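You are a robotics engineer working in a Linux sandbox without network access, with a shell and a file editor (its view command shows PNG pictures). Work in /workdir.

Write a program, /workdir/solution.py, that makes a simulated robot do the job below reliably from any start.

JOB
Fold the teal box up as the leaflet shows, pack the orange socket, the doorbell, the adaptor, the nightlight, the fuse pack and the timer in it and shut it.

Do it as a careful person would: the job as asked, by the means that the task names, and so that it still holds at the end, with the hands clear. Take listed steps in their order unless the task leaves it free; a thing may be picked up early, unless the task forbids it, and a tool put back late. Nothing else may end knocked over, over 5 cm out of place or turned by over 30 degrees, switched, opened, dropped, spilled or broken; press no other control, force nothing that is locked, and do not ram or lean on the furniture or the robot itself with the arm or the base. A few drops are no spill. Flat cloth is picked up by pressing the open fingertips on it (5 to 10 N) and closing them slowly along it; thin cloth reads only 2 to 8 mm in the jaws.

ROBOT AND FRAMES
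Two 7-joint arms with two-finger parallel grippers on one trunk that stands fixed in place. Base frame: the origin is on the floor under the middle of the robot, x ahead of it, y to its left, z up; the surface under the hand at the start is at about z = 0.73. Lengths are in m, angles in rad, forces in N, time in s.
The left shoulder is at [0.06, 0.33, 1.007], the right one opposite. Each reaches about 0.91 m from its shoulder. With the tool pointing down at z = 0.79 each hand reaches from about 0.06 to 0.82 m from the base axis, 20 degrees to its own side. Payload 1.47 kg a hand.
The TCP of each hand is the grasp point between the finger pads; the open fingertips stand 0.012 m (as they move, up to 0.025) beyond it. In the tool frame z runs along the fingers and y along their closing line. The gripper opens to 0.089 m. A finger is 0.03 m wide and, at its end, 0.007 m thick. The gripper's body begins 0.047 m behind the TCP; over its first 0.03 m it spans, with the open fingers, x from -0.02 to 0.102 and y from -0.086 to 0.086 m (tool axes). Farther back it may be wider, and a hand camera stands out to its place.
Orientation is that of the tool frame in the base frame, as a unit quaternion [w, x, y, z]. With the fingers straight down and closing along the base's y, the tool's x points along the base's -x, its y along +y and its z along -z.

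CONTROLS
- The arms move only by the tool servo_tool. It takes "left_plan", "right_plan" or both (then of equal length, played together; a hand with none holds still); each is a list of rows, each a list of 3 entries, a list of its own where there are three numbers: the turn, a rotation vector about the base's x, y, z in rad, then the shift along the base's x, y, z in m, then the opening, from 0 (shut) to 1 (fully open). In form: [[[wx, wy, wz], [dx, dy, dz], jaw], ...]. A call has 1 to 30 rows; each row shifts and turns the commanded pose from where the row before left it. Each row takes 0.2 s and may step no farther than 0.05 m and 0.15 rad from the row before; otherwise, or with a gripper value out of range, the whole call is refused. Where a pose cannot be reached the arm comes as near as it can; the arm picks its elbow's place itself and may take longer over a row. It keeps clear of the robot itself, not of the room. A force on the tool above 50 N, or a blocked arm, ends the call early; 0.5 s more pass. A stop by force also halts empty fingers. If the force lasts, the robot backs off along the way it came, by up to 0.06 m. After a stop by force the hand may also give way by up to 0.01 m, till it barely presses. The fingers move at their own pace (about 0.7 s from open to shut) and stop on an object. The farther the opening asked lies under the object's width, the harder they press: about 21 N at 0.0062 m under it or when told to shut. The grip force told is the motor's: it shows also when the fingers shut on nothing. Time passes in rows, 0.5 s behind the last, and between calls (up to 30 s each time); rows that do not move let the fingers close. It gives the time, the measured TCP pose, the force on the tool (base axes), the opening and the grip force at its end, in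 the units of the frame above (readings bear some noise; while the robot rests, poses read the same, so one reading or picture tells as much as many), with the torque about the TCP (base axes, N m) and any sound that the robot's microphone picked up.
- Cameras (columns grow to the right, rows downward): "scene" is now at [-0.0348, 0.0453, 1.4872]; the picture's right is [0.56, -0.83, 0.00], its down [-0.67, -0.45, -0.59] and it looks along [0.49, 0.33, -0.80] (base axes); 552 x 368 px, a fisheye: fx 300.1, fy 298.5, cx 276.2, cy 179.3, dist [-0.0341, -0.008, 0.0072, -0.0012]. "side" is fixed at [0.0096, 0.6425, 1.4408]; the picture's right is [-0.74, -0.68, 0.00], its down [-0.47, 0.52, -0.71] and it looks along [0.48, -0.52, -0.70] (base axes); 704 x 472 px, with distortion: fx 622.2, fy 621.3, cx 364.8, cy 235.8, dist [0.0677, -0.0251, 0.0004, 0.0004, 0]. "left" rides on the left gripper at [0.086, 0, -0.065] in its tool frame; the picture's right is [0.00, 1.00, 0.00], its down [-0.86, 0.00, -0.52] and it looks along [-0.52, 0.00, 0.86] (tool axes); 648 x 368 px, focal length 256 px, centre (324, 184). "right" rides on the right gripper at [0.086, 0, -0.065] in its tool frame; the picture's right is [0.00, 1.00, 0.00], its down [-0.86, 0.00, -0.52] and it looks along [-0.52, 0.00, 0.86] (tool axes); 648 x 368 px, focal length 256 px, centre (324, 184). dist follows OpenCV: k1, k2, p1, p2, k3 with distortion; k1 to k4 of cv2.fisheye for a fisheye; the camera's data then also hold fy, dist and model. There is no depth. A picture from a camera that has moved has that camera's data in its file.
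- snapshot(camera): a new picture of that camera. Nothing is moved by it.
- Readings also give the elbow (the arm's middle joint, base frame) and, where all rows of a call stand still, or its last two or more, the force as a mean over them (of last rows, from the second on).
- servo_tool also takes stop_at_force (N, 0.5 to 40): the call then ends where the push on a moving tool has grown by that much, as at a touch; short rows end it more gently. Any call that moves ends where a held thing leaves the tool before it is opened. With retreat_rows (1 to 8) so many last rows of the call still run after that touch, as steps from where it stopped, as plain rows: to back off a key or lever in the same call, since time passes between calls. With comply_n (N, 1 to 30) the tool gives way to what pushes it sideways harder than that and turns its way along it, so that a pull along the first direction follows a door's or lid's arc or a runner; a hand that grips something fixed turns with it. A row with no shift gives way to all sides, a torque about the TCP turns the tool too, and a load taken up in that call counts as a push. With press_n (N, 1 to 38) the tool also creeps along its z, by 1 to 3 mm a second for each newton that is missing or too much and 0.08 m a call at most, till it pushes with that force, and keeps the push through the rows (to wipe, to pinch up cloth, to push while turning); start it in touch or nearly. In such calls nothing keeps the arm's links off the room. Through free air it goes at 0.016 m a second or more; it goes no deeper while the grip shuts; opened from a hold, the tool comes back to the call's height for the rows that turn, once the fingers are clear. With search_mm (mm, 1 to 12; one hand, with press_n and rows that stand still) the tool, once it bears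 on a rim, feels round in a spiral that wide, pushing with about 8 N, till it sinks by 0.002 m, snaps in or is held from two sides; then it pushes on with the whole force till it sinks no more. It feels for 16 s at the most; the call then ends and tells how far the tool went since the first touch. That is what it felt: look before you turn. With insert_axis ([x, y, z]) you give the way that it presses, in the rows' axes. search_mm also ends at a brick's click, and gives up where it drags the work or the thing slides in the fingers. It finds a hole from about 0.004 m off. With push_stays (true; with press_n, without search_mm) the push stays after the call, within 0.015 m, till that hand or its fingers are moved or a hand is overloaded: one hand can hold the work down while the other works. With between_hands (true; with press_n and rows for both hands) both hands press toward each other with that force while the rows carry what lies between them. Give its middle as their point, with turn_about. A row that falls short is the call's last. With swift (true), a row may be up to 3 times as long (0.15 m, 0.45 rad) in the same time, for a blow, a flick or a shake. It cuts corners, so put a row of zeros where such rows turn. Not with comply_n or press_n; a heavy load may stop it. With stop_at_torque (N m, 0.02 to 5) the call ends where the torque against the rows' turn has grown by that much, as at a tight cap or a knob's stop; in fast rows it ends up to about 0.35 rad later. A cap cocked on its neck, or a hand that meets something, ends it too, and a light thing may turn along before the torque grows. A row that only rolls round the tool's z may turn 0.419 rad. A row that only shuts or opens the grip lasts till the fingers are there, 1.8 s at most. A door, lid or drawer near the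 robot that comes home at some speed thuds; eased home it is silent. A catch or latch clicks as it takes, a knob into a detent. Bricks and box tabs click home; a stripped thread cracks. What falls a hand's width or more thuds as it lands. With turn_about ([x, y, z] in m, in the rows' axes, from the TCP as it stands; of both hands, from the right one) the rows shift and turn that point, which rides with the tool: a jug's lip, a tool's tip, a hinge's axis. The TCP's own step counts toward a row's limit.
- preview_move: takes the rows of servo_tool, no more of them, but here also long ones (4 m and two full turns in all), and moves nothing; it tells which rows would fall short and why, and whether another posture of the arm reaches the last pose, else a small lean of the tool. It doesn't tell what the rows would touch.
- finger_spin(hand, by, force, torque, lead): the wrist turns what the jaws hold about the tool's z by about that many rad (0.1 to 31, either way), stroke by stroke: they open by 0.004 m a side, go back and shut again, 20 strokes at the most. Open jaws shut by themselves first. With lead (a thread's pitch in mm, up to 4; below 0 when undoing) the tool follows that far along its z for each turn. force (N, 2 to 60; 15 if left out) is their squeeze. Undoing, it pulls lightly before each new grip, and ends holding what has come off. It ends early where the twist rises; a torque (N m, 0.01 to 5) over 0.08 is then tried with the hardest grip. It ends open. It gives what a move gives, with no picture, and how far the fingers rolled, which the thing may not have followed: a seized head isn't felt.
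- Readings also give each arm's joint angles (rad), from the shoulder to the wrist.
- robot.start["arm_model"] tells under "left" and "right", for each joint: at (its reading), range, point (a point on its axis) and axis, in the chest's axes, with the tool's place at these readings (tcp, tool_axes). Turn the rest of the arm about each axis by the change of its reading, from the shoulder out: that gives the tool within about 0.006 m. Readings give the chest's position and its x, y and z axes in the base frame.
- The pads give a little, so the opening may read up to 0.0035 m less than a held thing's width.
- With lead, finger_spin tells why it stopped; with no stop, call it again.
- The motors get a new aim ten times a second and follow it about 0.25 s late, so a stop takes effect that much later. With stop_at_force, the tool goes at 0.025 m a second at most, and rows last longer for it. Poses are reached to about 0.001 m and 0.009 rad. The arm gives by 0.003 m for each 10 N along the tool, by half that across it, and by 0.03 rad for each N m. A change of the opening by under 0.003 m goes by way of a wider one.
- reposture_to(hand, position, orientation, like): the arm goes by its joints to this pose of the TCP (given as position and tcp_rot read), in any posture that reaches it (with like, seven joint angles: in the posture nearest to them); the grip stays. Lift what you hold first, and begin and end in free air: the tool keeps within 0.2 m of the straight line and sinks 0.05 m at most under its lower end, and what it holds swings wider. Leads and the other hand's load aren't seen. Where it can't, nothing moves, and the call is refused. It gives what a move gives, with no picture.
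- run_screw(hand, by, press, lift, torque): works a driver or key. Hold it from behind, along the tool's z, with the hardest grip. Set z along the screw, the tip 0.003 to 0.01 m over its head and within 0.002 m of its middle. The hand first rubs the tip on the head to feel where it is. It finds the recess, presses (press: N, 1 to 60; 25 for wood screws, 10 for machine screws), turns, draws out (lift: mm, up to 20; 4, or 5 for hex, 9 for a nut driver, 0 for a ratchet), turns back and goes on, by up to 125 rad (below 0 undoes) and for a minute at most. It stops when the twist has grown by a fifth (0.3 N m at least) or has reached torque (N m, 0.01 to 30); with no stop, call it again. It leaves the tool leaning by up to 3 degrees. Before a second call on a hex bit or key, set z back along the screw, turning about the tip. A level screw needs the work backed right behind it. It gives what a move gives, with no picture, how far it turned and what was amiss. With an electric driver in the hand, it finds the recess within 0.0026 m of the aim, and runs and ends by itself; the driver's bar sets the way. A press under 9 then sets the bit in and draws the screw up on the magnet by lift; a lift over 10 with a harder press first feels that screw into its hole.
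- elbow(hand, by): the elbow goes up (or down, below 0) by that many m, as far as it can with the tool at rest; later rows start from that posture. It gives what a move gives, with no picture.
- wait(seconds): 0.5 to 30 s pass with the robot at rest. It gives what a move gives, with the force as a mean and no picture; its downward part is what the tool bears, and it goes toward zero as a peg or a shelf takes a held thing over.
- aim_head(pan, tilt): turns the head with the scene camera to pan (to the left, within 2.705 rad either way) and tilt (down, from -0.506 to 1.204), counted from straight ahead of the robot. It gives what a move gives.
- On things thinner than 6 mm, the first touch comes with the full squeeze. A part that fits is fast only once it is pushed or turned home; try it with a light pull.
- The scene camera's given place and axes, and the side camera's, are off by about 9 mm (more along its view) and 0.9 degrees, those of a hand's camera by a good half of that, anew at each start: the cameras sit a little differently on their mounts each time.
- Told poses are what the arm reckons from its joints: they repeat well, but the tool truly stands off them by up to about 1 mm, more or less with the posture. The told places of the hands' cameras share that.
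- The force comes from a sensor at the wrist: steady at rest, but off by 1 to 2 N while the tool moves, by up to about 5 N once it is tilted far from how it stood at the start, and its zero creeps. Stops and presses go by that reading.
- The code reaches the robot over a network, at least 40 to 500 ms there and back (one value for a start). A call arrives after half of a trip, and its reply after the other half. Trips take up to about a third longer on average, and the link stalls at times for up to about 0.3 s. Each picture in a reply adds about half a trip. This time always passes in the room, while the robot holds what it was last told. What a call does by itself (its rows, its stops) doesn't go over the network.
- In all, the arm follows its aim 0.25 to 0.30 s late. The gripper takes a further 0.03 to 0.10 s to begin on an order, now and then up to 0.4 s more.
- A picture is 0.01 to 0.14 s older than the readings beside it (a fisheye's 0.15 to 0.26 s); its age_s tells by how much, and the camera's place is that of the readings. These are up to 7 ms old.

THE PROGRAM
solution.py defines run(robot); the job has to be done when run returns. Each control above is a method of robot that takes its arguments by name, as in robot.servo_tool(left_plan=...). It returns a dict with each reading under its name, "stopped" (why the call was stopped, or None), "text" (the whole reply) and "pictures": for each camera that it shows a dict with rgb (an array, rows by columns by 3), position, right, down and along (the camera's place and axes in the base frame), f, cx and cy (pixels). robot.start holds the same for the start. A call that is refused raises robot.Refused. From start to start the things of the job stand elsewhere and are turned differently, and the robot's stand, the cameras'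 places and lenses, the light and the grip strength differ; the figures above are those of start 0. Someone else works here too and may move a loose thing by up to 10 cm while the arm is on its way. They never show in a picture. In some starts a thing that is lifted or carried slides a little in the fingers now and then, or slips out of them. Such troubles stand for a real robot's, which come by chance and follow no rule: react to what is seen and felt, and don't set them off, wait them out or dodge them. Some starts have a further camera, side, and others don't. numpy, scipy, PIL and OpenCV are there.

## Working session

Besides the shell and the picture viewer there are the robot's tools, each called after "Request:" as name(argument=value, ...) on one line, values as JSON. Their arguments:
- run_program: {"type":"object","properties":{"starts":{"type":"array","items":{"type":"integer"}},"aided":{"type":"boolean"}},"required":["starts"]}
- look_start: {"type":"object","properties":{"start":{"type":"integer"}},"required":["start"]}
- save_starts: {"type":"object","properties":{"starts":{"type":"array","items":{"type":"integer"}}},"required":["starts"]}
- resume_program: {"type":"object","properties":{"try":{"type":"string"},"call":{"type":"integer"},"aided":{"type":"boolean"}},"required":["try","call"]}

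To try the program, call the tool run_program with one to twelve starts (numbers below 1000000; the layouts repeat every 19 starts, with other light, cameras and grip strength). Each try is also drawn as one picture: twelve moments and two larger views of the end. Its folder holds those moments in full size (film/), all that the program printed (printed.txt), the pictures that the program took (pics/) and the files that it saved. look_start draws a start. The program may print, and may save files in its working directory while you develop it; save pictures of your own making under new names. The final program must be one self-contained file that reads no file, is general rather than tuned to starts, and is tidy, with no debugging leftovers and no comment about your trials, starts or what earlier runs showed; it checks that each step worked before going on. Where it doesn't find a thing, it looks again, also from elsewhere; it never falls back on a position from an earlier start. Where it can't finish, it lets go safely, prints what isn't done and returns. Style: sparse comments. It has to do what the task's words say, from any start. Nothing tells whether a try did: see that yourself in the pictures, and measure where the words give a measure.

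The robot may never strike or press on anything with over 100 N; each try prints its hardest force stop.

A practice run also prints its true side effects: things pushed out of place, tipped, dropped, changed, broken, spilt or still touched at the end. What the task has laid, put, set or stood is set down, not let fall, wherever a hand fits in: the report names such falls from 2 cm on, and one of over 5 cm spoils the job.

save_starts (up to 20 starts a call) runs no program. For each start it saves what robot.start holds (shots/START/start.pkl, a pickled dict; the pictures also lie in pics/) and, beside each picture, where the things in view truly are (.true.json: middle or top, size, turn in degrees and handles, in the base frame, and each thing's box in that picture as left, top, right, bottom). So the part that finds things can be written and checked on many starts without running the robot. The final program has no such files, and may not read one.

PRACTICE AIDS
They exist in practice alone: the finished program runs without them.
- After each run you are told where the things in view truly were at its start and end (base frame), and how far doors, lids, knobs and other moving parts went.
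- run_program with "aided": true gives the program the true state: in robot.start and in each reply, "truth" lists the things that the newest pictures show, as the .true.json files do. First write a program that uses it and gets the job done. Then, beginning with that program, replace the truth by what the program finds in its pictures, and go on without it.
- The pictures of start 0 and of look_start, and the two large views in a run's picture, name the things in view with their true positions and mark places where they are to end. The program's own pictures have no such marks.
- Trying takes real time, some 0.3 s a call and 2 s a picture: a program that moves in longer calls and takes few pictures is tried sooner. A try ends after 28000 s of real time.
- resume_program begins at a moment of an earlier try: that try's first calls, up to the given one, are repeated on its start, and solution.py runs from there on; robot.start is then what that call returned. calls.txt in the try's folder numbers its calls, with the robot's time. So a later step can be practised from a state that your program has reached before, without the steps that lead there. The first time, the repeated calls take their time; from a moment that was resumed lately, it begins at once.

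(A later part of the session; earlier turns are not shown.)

```bash
cd /workdir && cat dev/fold.py
```

```text
HAND = {1: 'left', -1: 'right'}
SIDES, WINGS = [('side', 1), ('side', -1)], [('wing', 1), ('wing', -1)]
EARS = [('ear', su, sv) for sv in (1, -1) for su in (1, -1)]
LID = ['back', 'lid', 'flap'] + WINGS


def facing(s, outward=0, lean=30):
    """Axes of the hand on side s, leaning away from the other hand, with its camera toward it."""
    return aim(-90 * s, outward * s, lean * s)


def look_down(job, scans):
    return job.look(scans, SIDES + EARS, **{hand: job.box.pose((0, 125 * s, 105), facing(s, lean=38), FULL_GAP)
                                            for s, hand in HAND.items()})


def slide_blank(job, goal):
    """Holds the blank between fingers at both its ends and slides it."""
    def stop(box, s, out, z=None):
        v = (176.5 if s > 0 else 301.6) + 16 + out
        return box.pose((0, s * v, levels[s] if z is None else z), facing(s, lean=0), 36)
    box, levels = job.box, {}
    job.travel(**{hand: [job.lifted(hand, 150), stop(box, s, -35, 130), stop(box, s, -35, 15)] for s, hand in HAND.items()})
    for s, hand in HAND.items():
        job.move(**{hand: stop(box, s, -35, -6)}, stop_at_force=3)
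        levels[s] = box.local(job.at[hand].p)[2] - tip_depth(36) - 2.6
    job.both(lambda s: [stop(box, s, -35, 12), stop(box, s, 7, 12), stop(box, s, 7), stop(box, s, -2)], step=12)
    count = int(max(np.linalg.norm(goal.origin - box.origin) / 0.01, abs(goal.yaw - box.yaw) / 2)) + 2
    way = [Frame(box.origin + k * (goal.origin - box.origin), turn(z=box.yaw + k * (goal.yaw - box.yaw)))
           for k in np.linspace(0, 1, count)]
    job.both(lambda s: [stop(frame, s, -2) for frame in way] + [stop(goal, s, 7), stop(goal, s, 7, 20)], step=20)
    job.card = Card(goal)
    look_down(job, {})
    return np.linalg.norm(job.box.origin - goal.origin) < 0.012 and abs(job.box.yaw - goal.yaw) < 4


def lift_sides(job):
    """Squeezes the blank between two pads, which then rise with the edges of the side walls."""
    def pad(s, u, z):
        return box.pose((u * s, 0, z), facing(s, 8, 35), 44.4, at=(-15, -22.2, -1.5))

    def height(s):
        return (job.measured(HAND[s]).p[2] - pad(s, 0, 0).p[2]) * 1000

    def squeeze():
        return (job.force('left') - job.force('right')) @ box.axes[:, 0] / 2
    box = job.box
    job.travel(left=[pad(1, 147, 70), pad(1, 147, 12)], right=[pad(-1, 147, 70), pad(-1, 147, 12)])
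    for s, hand in HAND.items():
        job.move(**{hand: pad(s, 147, -8)}, stop_at_force=3)
    floor = {s: height(s) + 0.3 for s in HAND}
    job.both(lambda s: pad(s, 147, floor[s]))
    zero, u, sag, last = squeeze(), 140, {1: 0, -1: 0}, 0
    for force, z in ((0, 0), (6, 0), (10, 0), (14, 5), (19, 7), (21, 9), (20, 14), (17, 20), (13, 26), (9, 33)):
        if force:
            u -= (force - squeeze() + zero) / 1.5 + np.sqrt(48.5 ** 2 - last ** 2) - np.sqrt(48.5 ** 2 - z ** 2)
        job.both(lambda s: pad(s, u, floor[s] + z + sag[s]), step=10, rest=0)
        last = z
        for s in HAND if force else ():
            sag[s] += 0.9 * (floor[s] + z - height(s))
    job.both(lambda s: pad(s, 147, floor[s] + 20), step=10)
    job.card = job.card.bent(dict.fromkeys(SIDES, 18))
    angles = look_down(job, dict.fromkeys(SIDES, range(0, 46, 5)))
    return min(angles[name] for name in SIDES) > 11


def fold_sides(job):
    def pad(s, angle, out=0, up=0):
        if angle <= 90:
            u, z = 89.9 + 48.5 * cos(angle) + 1.5 * sin(angle), 48.5 * sin(angle) - 8.5
        else:
            u, z = 91.5 + 38 * cos(angle) + 1.5 * sin(angle), 1.5 + 38 * sin(angle) - 1.5 * cos(angle)
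        axes = facing(s, np.interp(angle, [0, 90, 160], [14, 10, 20]))
        return box.pose(((u + out) * s, 0, max(z, 5) + up), axes, 32, at=(-15, -16, -1.5))
    box, start = job.box, {s: job.card.angles['side', s] for s in HAND}
    job.travel(**{hand: [pad(s, start[s], 10, 75), pad(s, start[s], 10, 20)] for s, hand in HAND.items()})
    job.both(lambda s: [pad(s, start[s], 9)] + [pad(s, angle) for angle in np.linspace(start[s], 140, 22)], rest=2)
    job.wait(30)
    job.both(lambda s: [pad(s, angle) for angle in range(140, 65, -8)] + [pad(s, 68, 5, 70)])
    job.card = job.card.bent(dict.fromkeys(SIDES, 81))
    angles = look_down(job, dict.fromkeys(SIDES, range(0, 111, 5)))
    return min(angles[name] for name in SIDES) > 68


def fold_ear(job, su, sv, most, hold):
    """One hand holds the side wall while the other sweeps its ear inward, beyond square."""
    def holder(u, v, z, gap=40, **how):
        return box.pose((u * su, -v * sv, z), facing(-sv), gap, **how)

    def finger(u, v, z=28.7):
        return box.swung((u * su, v * sv, 48), turn(y=lean)).pose((u * su, v * sv, z), facing(sv))

    def sweep(angle):
        return finger(91.5 - 36 * sin(angle) + 1.5 * cos(angle) + 9 * np.tanh(4 * cos(angle)),
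                      71 + 36 * cos(angle) + 1.5 * sin(angle) + 13 * np.tanh(2.5 * sin(angle)))
    box, folding, holding = job.box, HAND[sv], HAND[-sv]
    lean = np.clip(200 * (0.29 - box.point((126 * su, 0, 0))[0]), 0, 12)
    job.travel(**{holding: holder(93, 40, 100), folding: finger(126, 105, 100)})
    job.move(**{holding: [holder(93, 30, 50), holder(91.5, 30, 25)], folding: [finger(126, 105, 50), finger(126, 105)]},
             step=20)
    job.move(**{holding: holder(91.5, 30, 25, 3, grip=True)}, rest=3)
    job.move(**{folding: [sweep(angle) for angle in np.linspace(0, most, 20)]}, rest=2)
    if hold:
        job.wait(hold)
    job.move(**{folding: [sweep(angle) for angle in range(most, 60, -12)] + [finger(60, 115, 100)]})
    job.move(**{holding: [holder(91.5, 30, 25)] * 4 + [holder(91.5, 40, 100)]})
    name = 'ear', su, sv
    job.card = job.card.bent({name: 0.6 * most - (0 if hold else 10)})
    return look_down(job, {name: range(0, 121, 5)})[name]


def fold_ears(job):
    for su, sv, most, hold, least in ((1, 1, 150, 0, 62), (-1, 1, 150, 0, 62), (1, -1, 160, 15, 90), (-1, -1, 160, 15, 90)):
        for attempt in range(3):
            if job.card.angles['ear', su, sv] < least:
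                fold_ear(job, su, sv, most + 4 * attempt, hold)
        if job.card.angles['ear', su, sv] < least - 3:
            return False
    return True


def fold_front(job):
    """Raises the front wall from below, rolls it over the ears and pinches the inner wall against it."""
    def holder(u, v, z, gap=3, **how):
        return box.pose((u, v, z), aim(-90, 0, -22), gap, **how)

    def knuckle(v, z, lean=30):
        return box.pose((0, v, z), aim(0, 0, lean), at=(0, 13, -13.3))

    def behind(angle):
        lean, share = np.interp(angle, [45, 100], [30, 10]), np.interp(angle, [45, 70], [0, 1])
        edge = knuckle(74.5 + 97 * cos(angle), 1.5 + 97 * sin(angle), lean)
        face = box.pose((0, 74.5 + 80 * cos(angle) + 1.5 * sin(angle), 1.5 + 80 * sin(angle) - 1.5 * cos(angle)),
                        aim(0, 0, lean), at=(0, 7, 0.7))
        return edge._replace(p=edge.p + share * (face.p - edge.p))

    def tip(v, z, gap, lean=0, **how):
        return box.pose((0, v, z), aim(0, 0, lean), gap, at=(0, gap / 2, 0), **how)
    box = job.box
    job.travel(right=[box.pose((60, -130, 130), aim(-90), 40), holder(93, -32, 120, 40)],
               left=[box.pose((0, 190, 130), aim(0)), knuckle(190, 80)])
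    job.move(right=[holder(93, -22, 50, 40), holder(91.5, -22, 25, 40)], left=knuckle(190, 21), step=20)
    job.move(right=holder(91.5, -22, 25, grip=True), rest=3)
    job.move(right=holder(88.5, -22, 60, grip=True), step=15)
    job.move(left=behind(12), step=8)
    job.move(left=[behind(angle) for angle in range(16, 45, 4)], right=holder(91.5, -22, 25, grip=True), step=8)
    job.move(left=[behind(angle) for angle in range(50, 101, 5)]); job.peek('100')
    job.move(left=[tip(58, 78, 0, 8), tip(50, 72, 0, 6), tip(44, 65, 0, 3), tip(40, 58, 0), tip(39, 56, 0, -3)])
    job.move(left=[tip(39, 56, gap, -3) for gap in range(8, 57, 8)], rest=2); job.peek('open')
    job.move(left=[tip(39, 51, 56), tip(39, 45, 56)])
    job.move(left=[tip(39, 43, 45), tip(40, 38, 41), tip(42, 32, 38)]); job.peek('215')
    job.move(left=[tip(45, 26, 35), tip(47, 20, 32), tip(48, 13, 32), tip(49, 7, 32)]); job.peek('240')
    job.move(left=[tip(52, 7.5, 26), tip(55, 8, 21, grip=True)], rest=4)
    for k in range(1, 5):
        job.move(left=tip(55 + 2 * k, 8 + k, 21 - 2 * k, grip=True), rest=3)
    if job.gap('left') > 12:
        raise Failed('the inner wall does not close against the front wall')
    job.jaws(left=40, right=40, rest=3)
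    job.move(left=job.shifted('left', (0, 0, 60)), right=job.shifted('right', (0, 0, 100)))
    job.card = job.card.bent({'front': 89.5, 'top': 82, 'inner': 97, ('ear', 1, 1): 89.6, ('ear', -1, 1): 89.6})
    job.travel(left=box.pose((0, 71.5, 70), aim(0)))
    job.move(left=box.pose((0, 71.5, 57), aim(0)))
    job.move(left=box.pose((0, 71.5, 45), aim(0)), stop_at_force=3)
    look_at_tray(job, {'front': range(60, 96, 5)})
    return job.card.angles['front'] > 85


def look_at_tray(job, scans):
    return job.look(scans, EARS[2:], left=job.box.pose((0, 100, 130), aim(90), FULL_GAP),
                    right=job.box.pose((0, -130, 130), aim(-90), FULL_GAP))


def look_at_lid(job, scans):
    return job.look(scans, LID, left=job.box.pose((0, 80, 160), aim(90, 0, 20), FULL_GAP),
                    right=job.box.pose((0, -250, 250), aim(-90), FULL_GAP))


def tipped(box, angle):
    return box.swung((0, 76, 0), turn(x=-angle))


def front_grip(box, gap=9, up=0, lean=0):
    """The left hand astride the front wall; it grips unless a gap is given."""
    return box.pose((lean * (1.3 + up / 52), 71.5, 16 + abs(lean) / 4 + up), aim(0, lean), gap, grip=gap == 9)


def take_front(job, lean=0):
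    box = job.box
    job.travel(left=[job.lifted('left', 130), front_grip(box, 40, 100, lean), front_grip(box, 40, 45, lean)])
    job.move(left=[front_grip(box, gap, 0, lean) for gap in (40, 20, 9)], step=20, rest=3)
    if not 6 < job.gap('left') < 13:
        raise Failed('the front wall was missed')


def leave_front(job, lean=0):
    job.move(left=[front_grip(job.box, 36, 0, lean)] * 4 + [front_grip(job.box, 36, 50, lean)], step=20, rest=0)


def fold_back(job):
    """Tips the tray till a finger fits under the flap, and with it swings the lid and the back wall up."""
    def knuckle(v, z):
        return box.pose((0, v, z), aim(0, 0, -45), at=(0, -13, -13.3))

    def behind(angle):
        along, across = np.array([0, -cos(angle), sin(angle)]), np.array([0, -sin(angle), -cos(angle)])
        hinge = (0, -74, 1.5) + 1.5 * across
        edge = knuckle(*(hinge + 212 * along)[1:])
        face = box.pose(hinge + np.interp(angle, [60, 90], [195, 165]) * along, aim(0, 0, -45), at=(0, -7, 0.7))
        return edge._replace(p=edge.p + np.interp(angle, [45, 70], [0, 1]) * (face.p - edge.p))
    box = job.box
    job.travel(right=[box.pose((0, -250, 150), aim(0)), knuckle(-325, 80)])
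    job.move(right=knuckle(-325, 28), step=20)
    take_front(job)
    job.move(left=[front_grip(tipped(box, angle)) for angle in (2, 4, 6, 8)])
    job.move(right=behind(7), step=12)
    job.move(left=[front_grip(tipped(box, angle)) for angle in (6, 4, 2, 0)], right=[behind(a) for a in range(10, 41, 5)])
    job.move(right=[behind(angle) for angle in range(45, 106, 5)]); job.peek('105')
    job.wait(30)
    job.move(right=[behind(angle) for angle in range(100, 39, -10)])
    job.move(right=[knuckle(-290, 130), knuckle(-330, 200)])
    leave_front(job)
    job.card = job.card.bent({'back': 44, 'lid': 7})
    return look_at_lid(job, {'back': range(0, 71, 4), 'lid': range(-4, 41, 4)})['back'] > 30


def lid_frame(box, back, lid):
    """Origin in the lid's hinge, x along it, y out of the lid's inner face, z toward the flap."""
    return box.sub((0, -74 - 49 * cos(back), 1.5 + 49 * sin(back)), turn(x=90 - lid))


def flap_frame(lid, angle):
    return lid.sub((0, 0, 138), turn(x=-angle))


def wing_frame(lid, su, angle):
    return lid.swung((87 * su, 0, 0), turn(z=su * angle))


def fold_wings(job):
    """Tips the tray till the lid stands upright, and rolls each wing inward in the jaws."""
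    def held(angle, gap=3, out=0, behind=0):
        return wing_frame(lid, su, angle).pose((su * (112 + out), -behind, 96 + out / 3), aim(90 - 90 * su, 20 * su),
                                               gap, grip=gap == 3)
    box, angles = job.box, job.card.angles
    job.travel(right=box.pose((0, -330, 250), aim(0)))
    take_front(job)
    job.move(left=[front_grip(tipped(box, angle)) for angle in range(5, 41, 5)])
    for su in (su for su in (1, -1) if angles['wing', su] < 35):
        x = min(0.40 - 0.04 * su, job.table.foot(np.array([-0.15, 0.1])).min() - (0.24 if su > 0 else 0.13))
        shown = tipped(Frame((x, -0.05, TABLE + 0.02), np.eye(3)), 40)
        lid, start = lid_frame(shown, angles['back'] + 2, angles['back'] + angles['lid'] + 2), angles['wing', su]
        job.move(left=front_grip(shown), step=15)
        job.travel(right=[held(0, 60, 0, 130), held(0, 60, 45, 80), held(start, 60, 45)]); job.peek('beside', 'right')
        job.move(right=held(start, 60), step=25)
        job.move(right=[held(start, gap) for gap in (45, 30, 15, 3)], rest=3)
        job.move(right=[held(angle) for angle in np.linspace(start, 108, 17)], rest=2)
        job.move(right=[held(angle) for angle in np.linspace(108, 55, 9)])
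        job.move(right=[held(55, 20)] * 3 + [held(55, 20, 45), held(0, 20, 45), held(0, 20, 45, 80), held(0, 20, 0, 130)])
    job.travel(right=box.pose((0, -310, 230), aim(0)))
    job.move(left=[front_grip(tipped(box, angle)) for angle in range(40, -1, -5)], step=15)
    leave_front(job)
    job.card = job.card.bent(dict.fromkeys(WINGS, 55))
    angles = look_at_lid(job, dict.fromkeys(WINGS, range(0, 91, 6)))
    return min(angles[name] for name in WINGS) > 35


def fold_flap(job):
    def held(angle, gap=3, out=10):
        share = angle / 115
        lid = lid_frame(box, back - 11 * share, back + job.card.angles['lid'] - 5 * share)
        return flap_frame(lid, angle).pose((0, 0, out), aim(0), gap, grip=gap == 3)
    box, back, start = job.box, job.card.angles['back'], job.card.angles['flap']
    take_front(job, -30)
    job.travel(right=[box.pose((0, -330, 250), aim(0), 60), held(start, 60, 70)])
    job.move(right=held(start, 60), step=20)
    job.move(right=[held(start, gap) for gap in (45, 30, 15, 3)], rest=3)
    job.move(right=[held(angle) for angle in np.linspace(start, 115, 20)], rest=5)
    job.move(right=[held(angle) for angle in np.linspace(115, 60, 10)])
    job.move(right=[held(60, 40)] * 4 + [held(60, 40, 70), box.pose((0, -200, 260), aim(0), 40)], step=20)
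    leave_front(job, -30)
    job.card = job.card.bent({'flap': 60})
    return look_at_lid(job, {'flap': range(0, 91, 6)})['flap'] > 40


def turn_box(job, goal):
    """Carries the box by its front wall to where that wall faces the robot."""
    box = job.box
    job.travel(right=over(0.35, -0.44, 270, -90))
    take_front(job, -30)
    way = [Frame(box.origin + k * (goal.origin - box.origin) + (0, 0, 0.004), turn(z=box.yaw + k * (goal.yaw - box.yaw)))
           for k in np.linspace(0, 1, 16)]
    job.move(left=[front_grip(frame, lean=-30) for frame in way + [goal]], step=15)
    job.card = Card(goal, job.card.angles)
    leave_front(job, -30)
    look_across(job, {})
    return np.linalg.norm(job.box.origin - goal.origin) < 0.015 and abs(job.box.yaw - goal.yaw) < 6


def look_across(job, scans):
    return job.look(scans, LID, **{hand: job.box.pose((170 * s, 0, 180), aim(90 - 90 * s), FULL_GAP)
                                   for s, hand in HAND.items()})


def lower_lid(job):
    """Each hand pushes a wing square and, with the lid's edge in its fork, leads it into the tray."""
    def fork(su, lid_angle, wing=92, off=0, wider=0, up=0):
        lid = lid_frame(box, min(89, 44 + (lid_angle - 51) * 0.8), lid_angle)
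        axes = aim(90 - su * np.interp(lid_angle, [51, 110], [125, 120]), 18 * su,
                   np.interp(lid_angle, [51, 110, 160], [-32, 0, 8]))
        gap = np.interp(lid_angle, [51, 65, 80, 125, 145, 162], [39, 32, 30, 31, 38, 40]) + wider
        p = wing_frame(lid, su, wing).point((su * (87 + np.interp(lid_angle, [145, 162], [24, 14])), -1.5, 100))
        return box.pose(box.local(p) + (su * off, 0, up), axes, gap, at=(-16, -su * gap / 2, 0))
    box = job.box
    job.travel(**{hand: [fork(s, 51, 55, 40, 12, 110), fork(s, 51, 55, 40, 12)] for s, hand in HAND.items()})
    job.both(lambda s: [fork(s, 51, wing, 0, 12) for wing in range(55, 93, 6)], step=8, rest=2); job.peek('wings')
    stages = 51, 80, 110, 130, 145, 162
    for start, end in zip(stages, stages[1:]):
        job.both(lambda s: [fork(s, angle, wider=np.interp(angle, [51, 65], [12, 0]))
                            for angle in np.linspace(start, end, 8)[1:]]); job.peek(f'e{end}')
    job.wait(20)
    job.both(lambda s: [fork(s, 162, off=4, up=up) for up in (0, 8, 16)] + [fork(s, 162, off=30, up=70)], step=8)
    job.card = job.card.bent({'back': 90, 'lid': 63, **dict.fromkeys(WINGS, 88)})
    angles = look_across(job, {'lid': range(0, 91, 5)})
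    return angles['back'] + angles['lid'] > 135


def tuck_flap(job):
    """The right hand holds the lid ajar and backs the box, the left bends the flap in and presses the lid down."""
    def brace(ajar, off=0):
        top, foot = box.local(lid_frame(box, 90, 180 - ajar).point((0, -1.5, 68))), np.array([0, -76.5 - off, 28])
        d = top - foot
        return box.pose((top + foot) / 2, aim(180, 0, -np.degrees(np.arctan2(d[2], d[1]))), min(np.linalg.norm(d), FULL_GAP))

    def tuck(ajar, angle, off=0):
        flap = flap_frame(lid_frame(box, 90, 180 - ajar), angle)
        axes = aim(90, 20, np.interp(angle, [60, 100], [35, 18]))
        return box.pose(box.local(flap.point((0, -1.5 - off, 19))), axes, at=(-16, 0, 0))

    def top(z):
        return box.pose((0, 48, z), aim(90))
    box = job.box
    above = brace(30, 6)
    job.travel(left=box.pose((40, 110, 190), aim(90, 20, 30)),
               right=[above._replace(p=above.p + (0, -0.05, 0.13)), raised(above, 50)])
    job.move(right=[above, brace(27, 3), brace(24), brace(22)], step=8); job.peek('brace')
    job.move(left=[tuck(22, 60, 25)] + [tuck(22, angle) for angle in range(60, 113, 4)], step=15, rest=3); job.peek('flap')
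    job.move(left=[tuck(ajar, 112) for ajar in range(20, 12, -2)], right=[brace(ajar) for ajar in range(20, 12, -2)], rest=2); job.peek('in')
    away = tuck(14, 112)._replace(p=tuck(14, 112).p + box.axes @ (0, 0.025, 0.008))
    job.move(left=[tuck(14, 100), tuck(14, 88), away], step=4)
    job.move(left=[raised(away, 50), top(100), top(84)])
    job.move(left=top(52), step=4, rest=3); job.peek('pressed')
    job.wait(30)
    job.move(left=[top(57), top(120)], step=10,
             right=[job.shifted('right', box.axes @ (0, -12, 12)), job.shifted('right', box.axes @ (0, -30, 100))])
    job.card = job.card.bent({'lid': 90, 'flap': 88})
    angles = look_across(job, {'lid': range(40, 101, 5)})
    return angles['back'] + angles['lid'] > 174
```

```bash
cd /workdir && cat dev/things.py dev/table.py dev/items.py
```

```text
class Thing:
    """A block that lies flat. Its frame is under the middle of its body, with x along it, toward any pins."""

    def __init__(self, size, fillet, tint, patches, pins=0):
        self.length, self.width, self.height = size
        self.fillet, self.tint, self.pins = fillet, tint, pins
        half = np.array([self.length, self.width, 0]) / 2
        top = np.mgrid[-1:1:9j, -1:1:7j, 0:1].reshape(3, -1).T * (half - 3.5) + (0, 0, self.height)
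        shades = np.array([patches(*p[:2]) for p in top])
        self.patches = {colour: top[shades == colour] for colour in sorted(set(shades)) if colour}
        self.mark = patches(self.length / 4, 0)
        rim = [(*(out * half + t * side), *out) for way, side in (np.eye(3)[[0, 1]], np.eye(3)[[1, 0]])
               for out in (way, -way) for t in np.linspace(-1, 1, 12) * (side @ half - 5)]
        self.rim, self.out = np.array(rim)[:, :3], np.array(rim)[:, 3:]
        ends = [(self.length / 2 + x, y, 12) for x in np.linspace(0, pins, 4) for y in (-10, 0, 10)]
        self.shell = np.vstack([self.rim + (0, 0, self.height), ends])

    def contour(self, eye, beyond=0.):
        """The outline as seen from these places in the thing's frame: the foot of near sides, the top of far ones."""
        look = eye[..., None, :] - self.rim - (0, 0, self.height / 2)
        slope = np.arctan2(np.sum(look * self.out, -1), look[..., 2])[..., None]
        z = np.where(slope > 0, self.fillet, self.height - self.fillet) - self.fillet * np.sin(slope)
        return self.rim + (beyond + self.fillet * (np.cos(slope) - 1)) * self.out + z * (0, 0, 1)

    def merit(self, view, origins, axes):
        """How well the colours bear out the thing at each of these places; 1 at best."""
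        def placed(points):
            return origins[:, None] + points @ axes.T / 1000
        top = np.concatenate([view.vote(colour, placed(points)) for colour, points in self.patches.items()], 1)
        around = view.vote(self.tint, placed(self.contour((view.eye.origin - origins) @ axes * 1000, 4)))
        return 0.6 * top.mean(1) - 0.4 * around.mean(1)

    def worth(self, view, frame):
        return self.merit(view, frame.origin[None], frame.axes)[0]

    def pin_merit(self, view, frame):
        pins = np.array([[(self.length / 2 + x, y + dy, 10) for dy in (-2, -1, 0, 1, 2)]
                         for x in (6, 9, 12, 15) for y in (-9.5, 9.5)])
        between = np.array([(self.length / 2 + x, 0, 10) for x in (6, 9, 12, 15)])
        return (view.vote('gold', frame.point(pins)).max(1).mean() - view.vote('gold', frame.point(between)).mean()) / 2

    def fitted(self, view, frame):
        """The frame that fits the edges, and the share of them that is seen."""
        def errors(x):
            moved = frame.sub((*x[:2], 0), turn(z=x[2]))
            return np.append((np.sum((view.pixels(moved.point(rim)) - uv) * outward, 1) - offset)[seen], x / 20)

        for millimetres in (4, 2.5, 1.5):
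            rim = self.contour(frame.local(view.eye.origin))
            near = rim[:, 2] < self.height / 2
            brow = self.rim - 0.3 * self.fillet * self.out + (0, 0, self.height - 0.3 * self.fillet)
            rim, out = np.vstack([rim, brow[near]]), np.vstack([self.out, self.out[near]])
            uv, ahead, outer = (view.pixels(frame.point(rim + d)) for d in (0, np.cross(out, (0, 0, 1)), out))
            outward = unit((ahead - uv)[:, ::-1] * (1, -1))
            reach = max(1.5, round(2 * millimetres * np.median(abs(np.sum((outer - uv) * outward, 1)))) / 2)
            offset = view.edges(uv, outward, reach, False)
            seen = np.isfinite(offset)
            x = least_squares(errors, np.zeros(3), loss='cauchy', f_scale=reach / 3, max_nfev=10).x
            frame = frame.sub((*x[:2], 0), turn(z=x[2]))
        return frame, seen.mean()

    def near(self, view, point):
        """The best place for the thing around this point, and its merit."""
        frame = Frame(point, np.eye(3))
        for span, yaws, slack in ((16, np.arange(0, 360, 12), 0), (4, np.arange(-12, 13, 3), 0.02)):
            origins = frame.origin + np.mgrid[-span:span:9j, -span:span:9j, 0:1].reshape(3, -1).T / 1000
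            merits = np.array([self.merit(view, origins, turn(z=frame.yaw + yaw)) for yaw in yaws])
            if merits.max() < 0.2:
                return 0., None
            turned, shifted = np.argwhere(merits >= merits.max() - slack)[:None if slack else 1].T
            frame = Frame(origins[shifted].mean(0), turn(z=frame.yaw + yaws[turned].mean()))
        frame, seen = self.fitted(view, frame)
        if self.pins:
            turned = [frame.sub((0, 0, 0), turn(z=angle)) for angle in (0, 90, 180, 270)]
            frame, seen = self.fitted(view, max(turned, key=lambda f: self.worth(view, f) + self.pin_merit(view, f)))
        return 0.7 * self.worth(view, frame) + 0.3 * seen, frame

    def find(self, view, allowed, floor=TABLE):
        """The likeliest place of the thing in this view among the points that `allowed` accepts, and its merit."""
        grid = np.mgrid[0.1:0.9:0.004, -0.6:0.7:0.004, 0:1].transpose(1, 2, 3, 0)[:, :, 0] + (0, 0, floor)
        marked = np.maximum(view.vote(self.mark, grid + (0, 0, self.height / 1000)), 0)
        peaks = (cv2.blur(marked, (6, 6)) - cv2.blur(marked, (30, 30))) * allowed(grid)
        found = [(0., None)]
        while len(found) < 9 and peaks.max() > 0.25 and found[-1][0] < 0.93:
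            i, j = np.unravel_index(peaks.argmax(), peaks.shape)
            blob = np.zeros(peaks.shape, bool)
            blob[max(i - 12, 0):i + 13, max(j - 12, 0):j + 13] = True
            found.append(self.near(view, grid[blob & (peaks > 0.6 * peaks[i, j])].mean(0)))
            peaks[blob] = 0
        return max(found, key=lambda pair: pair[0])


def dial(x, y):
    return 'blue' if 8 < np.hypot(x, y) < 16 else 'grey' if np.hypot(x, y) > 22 else ''


THINGS = {
    'nightlight': Thing((42, 36, 20), 2.5, 'cold', lambda x, y: 'pink' if x > 3 else 'white' if x < -3 else '', 18),
    'orange socket': Thing((90, 37, 21), 3, 'orange', lambda x, y: 'orange'),
    'doorbell': Thing((68, 30, 18), 3, 'cold', lambda x, y: 'white' if x > -5 or abs(y) > 10 else ''),
    'fuse pack': Thing((50, 34, 20), 0, 'yellow', lambda x, y: 'yellow'),
    'adaptor': Thing((36, 34, 20), 3, 'cold', lambda x, y: 'black', 18),
    'timer': Thing((44, 44, 18), 3, 'cold', dial, 18)}


PLAN = np.mgrid[0.1:0.95:0.005, -0.55:0.6:0.005, 0:1].transpose(1, 2, 3, 0)[:, :, 0] + (0, 0, TABLE)


class Table:
    """The bare table top on PLAN, its near edge, and the leaflet that stands at the back of it."""

    def __init__(self, views, card):
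        votes = np.array([view.vote('wood', PLAN) * sample(view.clear, view.pixels(PLAN)) for view in views])
        covered = np.isfinite(card.hits(card.box.point((0, 0, 1e4)), PLAN.reshape(-1, 3))).reshape(PLAN.shape[:2])
        self.bare = cv2.morphologyEx(((votes.max(0) > 0) | covered).astype(np.uint8), cv2.MORPH_CLOSE, disc(3))
        x, y = PLAN[:, 0, 0], PLAN[0, :, 1]
        self.edge = np.median(x[cv2.morphologyEx(self.bare, cv2.MORPH_OPEN, disc(5)).argmax(0)][abs(y - 0.1) < 0.35])
        paper = (votes.min(0) < 0) & (self.bare == 0) & (x > self.edge + 0.2)[:, None]
        paper = cv2.morphologyEx(paper.astype(np.uint8), cv2.MORPH_OPEN, disc(13))
        foot = np.where(paper.any(0) & (y > -0.4), x[paper.argmax(0)] - 0.0025, np.inf)
        lines = [(at, slope) for at in np.arange(self.edge + 0.23, 0.93, 0.003) for slope in np.arange(-0.5, 0.5, 0.02)]
        on = max((abs(at + slope * y - foot) < 0.006 for at, slope in lines), key=np.sum)
        if on.sum() < 30:
            raise Failed('the leaflet was not found')
        on &= abs(y - np.median(y[on])) < 0.3
        self.line = np.polyfit(y[on], foot[on], 1)
        left = y[np.flatnonzero(np.convolve(on, np.ones(9), 'same') > 6).max()] + 0.035
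        across, up = np.mgrid[left:left - 0.47:-0.01, 0:0.28:0.01].reshape(2, -1)
        self.leaflet = np.stack([self.foot(across) + 0.3 * up, across, TABLE + up], 1)

    def foot(self, y):
        return np.polyval(self.line, y)


Grip = namedtuple('Grip', 'az lean tilt')

# Where the middle of each body goes (u, v, yaw), how the jaws take it, and from how far it is pushed there.
SLOTS = {'nightlight': (41, -50, 0, 0, 27),
         'orange socket': (-36, -49.5, 0, 0, 27),
         'doorbell': (-5, 44.5, 0, 90, 0),
         'fuse pack': (-4, -0.5, 90, 0, 0),
         'adaptor': (-63, 4, 0, 0, 0),
         'timer': (59, 10, 180, 0, 0)}


def span_of(thing, grip):
    return thing.length if grip.az % 180 else thing.width


def hand_at(thing, frame, grip, spare=None):
    """The hand's pose on a thing: open by `spare` mm more than it needs, or else gripping."""
    span = span_of(thing, grip)
    low = 16 * sin(abs(grip.lean)) + (span / 2 + 15) * sin(abs(grip.tilt))
    axes = turn(z=grip.az) @ aim(0, grip.lean, grip.tilt)
    return frame.pose((0, 0, max(9, 4 + low)), axes, span + (spare or 0), grip=spare is None)


def obstacles(job, but):
    things = [frame.point(THINGS[name].shell) for name, frame in job.places.items() if name != but]
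    walls = [job.card.frames[name].point(panel.rim) for name, panel in PANELS.items()]
    points = np.vstack([job.table.leaflet, *things, *walls])
    return points[points[:, 2] > TABLE + 0.008]


def best_grip(job, name, to_pack):
    """The best grip on the thing where it lies, or None. To pack it, the hand has to stand upright."""
    thing, frame, points = THINGS[name], job.places[name], obstacles(job, name)
    if to_pack:
        grips = [Grip(SLOTS[name][3] + az, 0, 0) for az in (0, 180)]
    else:
        grips = [Grip(az, lean, tilt) for az in range(0, 360, 180 if thing.pins or thing.length > 70 else 90)
                 for lean in (0, -12, 12, -24, 24, -36) for tilt in (0, -10, 10)]
    ranked = []
    for grip in grips:
        pose = hand_at(thing, frame, grip, 12)
        room = clearance(pose, points)
        if room > 2 and within_reach('left', pose) and within_reach('left', drawn_back(pose, 120)):
            cost = abs(grip.lean) + 4 * abs(grip.tilt) + abs(angles_of('left', pose)[0] + 20) / 20 - 2 * min(room, 12)
            ranked.append((cost, grip))
    return min(ranked)[1] if ranked else None


def holds(job, name, grip):
    return abs(job.gap('left') + 1 - span_of(THINGS[name], grip)) < 4.5


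def take(job, name, to_pack):
    """Picks the thing up and gives the grip, or None if there is no such grip on it where it now lies."""
    thing = THINGS[name]
    for attempt in range(6):
        grip, last = best_grip(job, name, to_pack), job.places[name]
        if grip is None:
            return None
        for back in (120, 40):
            pose = drawn_back(hand_at(thing, job.places[name], grip, 12), back)
            views = job.views_from(left=[job.lifted('left', back + 30), pose] if back > 40 else pose)
            if not job.spot(name, views, close=True):
                job.search(name)
                break
            turned = job.places[name].yaw - last.yaw
            if not thing.pins and cos(turned) < 0:
                job.places[name] = job.places[name].sub((0, 0, 0), turn(z=180))
                turned += 180
            if np.linalg.norm(job.places[name].origin - last.origin) > 0.012 or cos(turned) < cos(12):
                break
            last = job.places[name]
        else:
            pose = hand_at(thing, last, grip, 12)
            job.move(left=drawn_back(pose, 25), step=15, rest=0)
            if not job.move(left=pose, stop_at_force=5):
                job.move(left=hand_at(thing, last, grip), rest=3)
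                if holds(job, name, grip):
                    return grip
                job.jaws(left=pose.gap)
            job.move(left=drawn_back(pose, 40), step=15)
    raise Failed(f'the {name} could not be picked up')


def set_down(job, name, grip, frame):
    """Lowers the held thing till it touches and lets go, unless it has met something well above its place."""
    thing = THINGS[name]
    pose = hand_at(thing, frame, grip)
    job.move(left=raised(pose, 26), step=15, rest=0)
    job.move(left=raised(pose, -4), stop_at_force=4)
    if job.at['left'].p[2] > pose.p[2] + 0.014 and holds(job, name, grip):
        return False
    job.jaws(left=span_of(thing, grip) + 4)
    job.move(left=drawn_back(job.at['left'], 28), step=15, rest=0)
    job.places[name] = frame
    return True


def free_spot(job, name, grip):
    """A place out of the way of the folding, with room around it for the fingers."""
    thing, points, start = THINGS[name], obstacles(job, name), job.places[name].origin
    points = points[points[:, 1] > 0.1]
    room = cv2.distanceTransform(job.table.bare, cv2.DIST_L2, 3) * 0.005
    x, y = PLAN[..., 0], PLAN[..., 1]
    usable = (y > 0.27) & (y < 0.46) & (x > max(0.3, job.table.edge + 0.05)) & (x < 0.72) & (room > 0.02)
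    ranked = []
    for point in PLAN[::3, ::3][usable[::3, ::3]]:
        for az in (0, -45, -90, 45):
            frame = Frame(point, turn(z=az - grip.az))
            poses = [hand_at(thing, frame, g, 12) for g in (grip, Grip(SLOTS[name][3] + grip.az // 180 * 180, 0, 0))]
            if not (within_reach('left', poses[0]) and np.linalg.norm(wrist_of('left', poses[1])) > 0.25):
                continue
            apart = np.linalg.norm(frame.point(thing.shell[::3])[:, None] - points[::2], axis=2).min() * 1000
            worth = min(apart - 8, 30, *(clearance(pose, points) + 10 for pose in poses))
            ranked.append((worth - 40 * np.linalg.norm(point - start) - 30 * max(0, point[1] - 0.42) * 10, frame))
    worth, frame = max(ranked, key=lambda pair: pair[0], default=(-99, None))
    if worth < -5:
        raise Failed(f'there is no room to put the {name} aside')
    return frame


def put_aside(job, name):
    thing, grip = THINGS[name], take(job, name, False)
    if grip is None:
        return
    level = grip._replace(tilt=0)
    for attempt in range(3):
        goal = free_spot(job, name, level)
        job.travel(left=[job.lifted('left', 70), raised(hand_at(thing, goal, level), 35)])
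        if not holds(job, name, grip):
            return job.search(name)
        if set_down(job, name, level, goal):
            return
        job.table.bare[np.linalg.norm(PLAN - goal.origin, axis=2) < 0.04] = 0
    raise Failed(f'the {name} could not be put aside')


def clear_space(job, goal):
    """Puts aside what lies where the blank will slide and be folded, or can't be taken from where it lies."""
    corners = [job.box.point([(u, v, 0) for u in (-150, 150) for v in (-330, 205)]),
               goal.point([(u, v, 0) for u in (-330, 330) for v in (-400, 225)])]
    zone = cv2.convexHull(np.vstack(corners)[:, :2].astype(np.float32))
    for attempt in range(14):
        todo = [name for name, frame in job.places.items() if best_grip(job, name, True) is None or any(
            cv2.pointPolygonTest(zone, tuple(p[:2]), False) > 0 for p in frame.point(THINGS[name].shell))]
        if not todo:
            return
        ready = [name for name in todo if best_grip(job, name, False)]
        if not ready:
            raise Failed(f'the {todo[0]} cannot be reached')
        put_aside(job, max(ready, key=lambda name: job.places[name].origin[1]))
    raise Failed('the table could not be cleared')


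def push_home(job, name, slot, by):
    thing, axes = THINGS[name], job.at['left'].axes

    def finger(off, z):
        return slot.pose((thing.pins / 4, thing.width / 2 + 12 + off, z), slot.axes.T @ axes)
    job.move(left=[finger(by + 7, 37)] * 2 + [finger(by + 7, 9)], step=15)
    job.move(left=finger(0, 9), step=5)
    job.move(left=[finger(5, 11), finger(5, 35)], step=15, rest=0)


def pack(job, name):
    thing, (u, v, yaw, _, push) = THINGS[name], SLOTS[name]
    grip = take(job, name, True)
    if grip is None:
        return put_aside(job, name)

    def hand(off=0):
        return hand_at(thing, job.box.sub((u, v + push + off, 3), turn(z=yaw)), grip)
    gate = hand()._replace(p=job.box.point((250, 20, 70)))
    job.travel(left=[job.lifted('left', 70), gate, raised(gate, 30), raised(hand(), 65)])
    if not holds(job, name, grip):
        return job.search(name)
    job.measure({}, LID)
    slot = job.box.sub((u, v, 3), turn(z=yaw))
    if not set_down(job, name, grip, slot.sub((0, push, 0))):
        raise Failed(f'the {name} does not go in')
    if push:
        push_home(job, name, slot, push)
    job.places[name] = slot
    job.packed.append(name)
    job.measure({}, LID, job.views_from(left=job.lifted('left', 150)._replace(gap=FULL_GAP)) + [job.view('right')])
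    job.move(left=job.at['left']._replace(p=job.box.point((250, 20, 150))), rest=0)


def pack_all(job):
    job.travel(right=job.box.pose((-270, 20, 200), aim(180), FULL_GAP))
    for name in SLOTS:
        for attempt in range(5):
            if name not in job.packed:
                pack(job, name)
        if name not in job.packed:
            raise Failed(f'the {name} could not be packed')
```

```bash
cd /workdir; cat tmp/t10.py; cat tmp/ov.py; cat dev/v.py; ls runs | tail -8
```

```text
exec(open("tmp/ov.py").read().split("\nif __name")[0])
for run in sys.argv[1:]:
  for f in sorted(glob.glob(f'runs/{run}*/m*.pkl')):
    m=pickle.load(open(f,'rb')); views=[load(run,n) for n in m['views']]
    if not m['scans']: continue
    j=Job.__new__(Job); j.card=unplain(m['card']); t0=time.time()
    loose=m.get('loose', SIDES+EARS if m['views'][0]<110 else LID)
    try: j.measure(m['scans'],loose,views)
    except Failed as e: print(e)
    c=true_card(views[-1].truth,j.card)
    print(m['views'],c.box.local(j.box.origin)[:2],round(j.box.yaw-c.box.yaw,1),*j.card.support(views),' '.join(f'{short(n)}={j.card.angles[n]:.0f}/{c.angles[n]:.0f}' for n in NAMES if n in m['scans'] or n in loose and j.card.angles[n]),round(time.time()-t0,1))
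sys_argv=None; exec(open("dev/v.py").read().split("if __na"+"me__")[0])
def true_card(T,card):
    b=T['teal box']; return Card(Frame.on_table(*b['centre'][:2],b['yaw']%360-180),{**card.angles,**{n:T['teal box '+w]['now'] for n,w in NAMES.items() if 'teal box '+w in T}})
def overlay(v,card,reach=3):
    im=cv2.resize(v.d['pic']['rgb'],None,fx=2,fy=2,interpolation=cv2.INTER_CUBIC); o,rim,uv,out,off=card.match(v,reach)
    for p,f in zip(uv,off): cv2.circle(im,tuple(int(round(a*2+.5)) for a in p),2,(255,255,0) if np.isfinite(f) else (255,0,0),-1)
    return label(im,v.n)
if __name__=='__main__':
    o=dict(a.split('=') for a in sys.argv[1:] if '=' in a); ims=[]
    for a in sys.argv[1:]:
        if '=' not in a:
            run,ns=a.split(':')
            for n in ns.split(','):
                v=load(run,int(n)); c=unplain(v.d['card']); ims.append(overlay(v,true_card(v.truth,c) if v.truth and o.get('t','1')=='1' else c))
    montage(ims,int(o.get('c',2)),int(o.get('w',760)))
import sys,pickle,json,glob,os
os.chdir('/workdir')
STATE=''
exec(''.join(open(f'dev/{n}.py').read() for n in 'core see things table work items fold main dbg'.split()))
def load(run,n):
    d=pickle.load(open(glob.glob(f'runs/{run}*/v{n:04d}.pkl')[0],'rb'))
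    d['pic']['rgb']=cv2.imdecode(d['pic']['rgb'],1); v=View(d['hand'],d['pic'],d['mount']); v.n=n; v.d=d; v.truth=d['truth']; return v
def numbers(run): return sorted(int(f[-8:-4]) for f in glob.glob(f'runs/{run}*/v*.pkl'))
def montage(ims,cols,width=None):
    if width: ims=[cv2.resize(i,(width,int(width*i.shape[0]/i.shape[1])),interpolation=cv2.INTER_AREA) for i in ims]
    ims=ims+[ims[0]*0]*(-len(ims)%cols)
    cv2.imwrite('tmp/a.png',np.vstack([np.hstack(ims[k:k+cols]) for k in range(0,len(ims),cols)])[...,::-1].clip(0,255).astype('u1'))
def label(im,t): 
    im=np.ascontiguousarray(im); cv2.putText(im,str(t),(4,18),0,.6,(255,255,0),2); return im
if __name__=='__main__':
    o=dict(a.split('=') for a in sys.argv[1:] if '=' in a); ims=[]
    for a in sys.argv[1:]:
        if '=' not in a:
            run,ns=a.split(':'); ims+=[label(load(run,int(n)).d['pic']['rgb'],n) for n in ns.split(',')]
    montage(ims,int(o.get('c',2)),int(o.get('w',648)))
039_start16
039_start2
039_start5
040_start18
041_start0
041_start16
041_start2
041_start9
```

```bash
cd /workdir && python3 tmp/t10.py 041_start9 2>&1 | tail -30; ls runs/041_start9/m*.pkl | tr '\n' ' '
```

```text
[59, 60] [-0.2  0.6] 0.4 245 254 ls=47/18 lbe=0/0 rs=22/19 rbe=1/0 0.5
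[66, 67] [-0.6  0.2] -0.4 188 198 ls=82/82 lbe=-1/-1 rs=80/80 rbe=1/-0 1.0
[75, 76] [-0.1 -0.1] -0.2 209 218 ls=82/82 lfe=78/76 lbe=-1/-1 rs=80/80 0.6
[84, 85] [-0.5 -0.2] -0.1 216 234 ls=82/82 lfe=78/76 lbe=-1/-1 rs=81/80 rfe=90/77 0.6
[94, 95] [-0.6  0. ] 0.1 241 247 ls=83/82 lfe=78/76 lbe=95/97 rs=81/80 rfe=77/77 0.6
[104, 105] [-0.   0.1] 0.4 255 274 ls=82/82 lfe=77/76 lbe=95/97 rs=81/80 rfe=77/77 rbe=95/96 0.7
[138, 139] [-0.6 -1.6] -0.3 269 436 fw=89/90 0.3
[155, 156] [-0.  -1.6] -0.3 261 337 bw=55/-0 l=-14/7 0.8
[184, 185] [ 0.  -0.9] -0.4 282 313 bw=46/-0 l=3/4 lf=-208/1 llw=53/55 rlw=54/55 0.9
[196, 197] [ 0.2 -1.7] -0.2 285 304 bw=42/-0 l=5/7 lf=57/60 llw=53/55 rlw=54/55 0.6
[362, 363] [-0.7 -0.9] 0.3 431 483 bw=90/68 l=64/64 lf=62/60 llw=88/87 rlw=88/87 0.6
runs/041_start9/m0042.pkl runs/041_start9/m0060.pkl runs/041_start9/m0067.pkl runs/041_start9/m0076.pkl runs/041_start9/m0085.pkl runs/041_start9/m0095.pkl runs/041_start9/m0105.pkl runs/041_start9/m0139.pkl runs/041_start9/m0156.pkl runs/041_start9/m0185.pkl runs/041_start9/m0197.pkl runs/041_start9/m0206.pkl runs/041_start9/m0235.pkl runs/041_start9/m0245.pkl runs/041_start9/m0256.pkl runs/041_start9/m0266.pkl runs/041_start9/m0277.pkl runs/041_start9/m0284.pkl runs/041_start9/m0295.pkl runs/041_start9/m0302.pkl runs/041_start9/m0313.pkl runs/041_start9/m0320.pkl runs/041_start9/m0331.pkl runs/041_start9/m0338.pkl runs/041_start9/m0363.pkl 
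```

```bash
cd /workdir && python3 tmp/ov.py 041_start9:138,139,155,156 t=1 c=2 w=900
```

```text
(no output)
```

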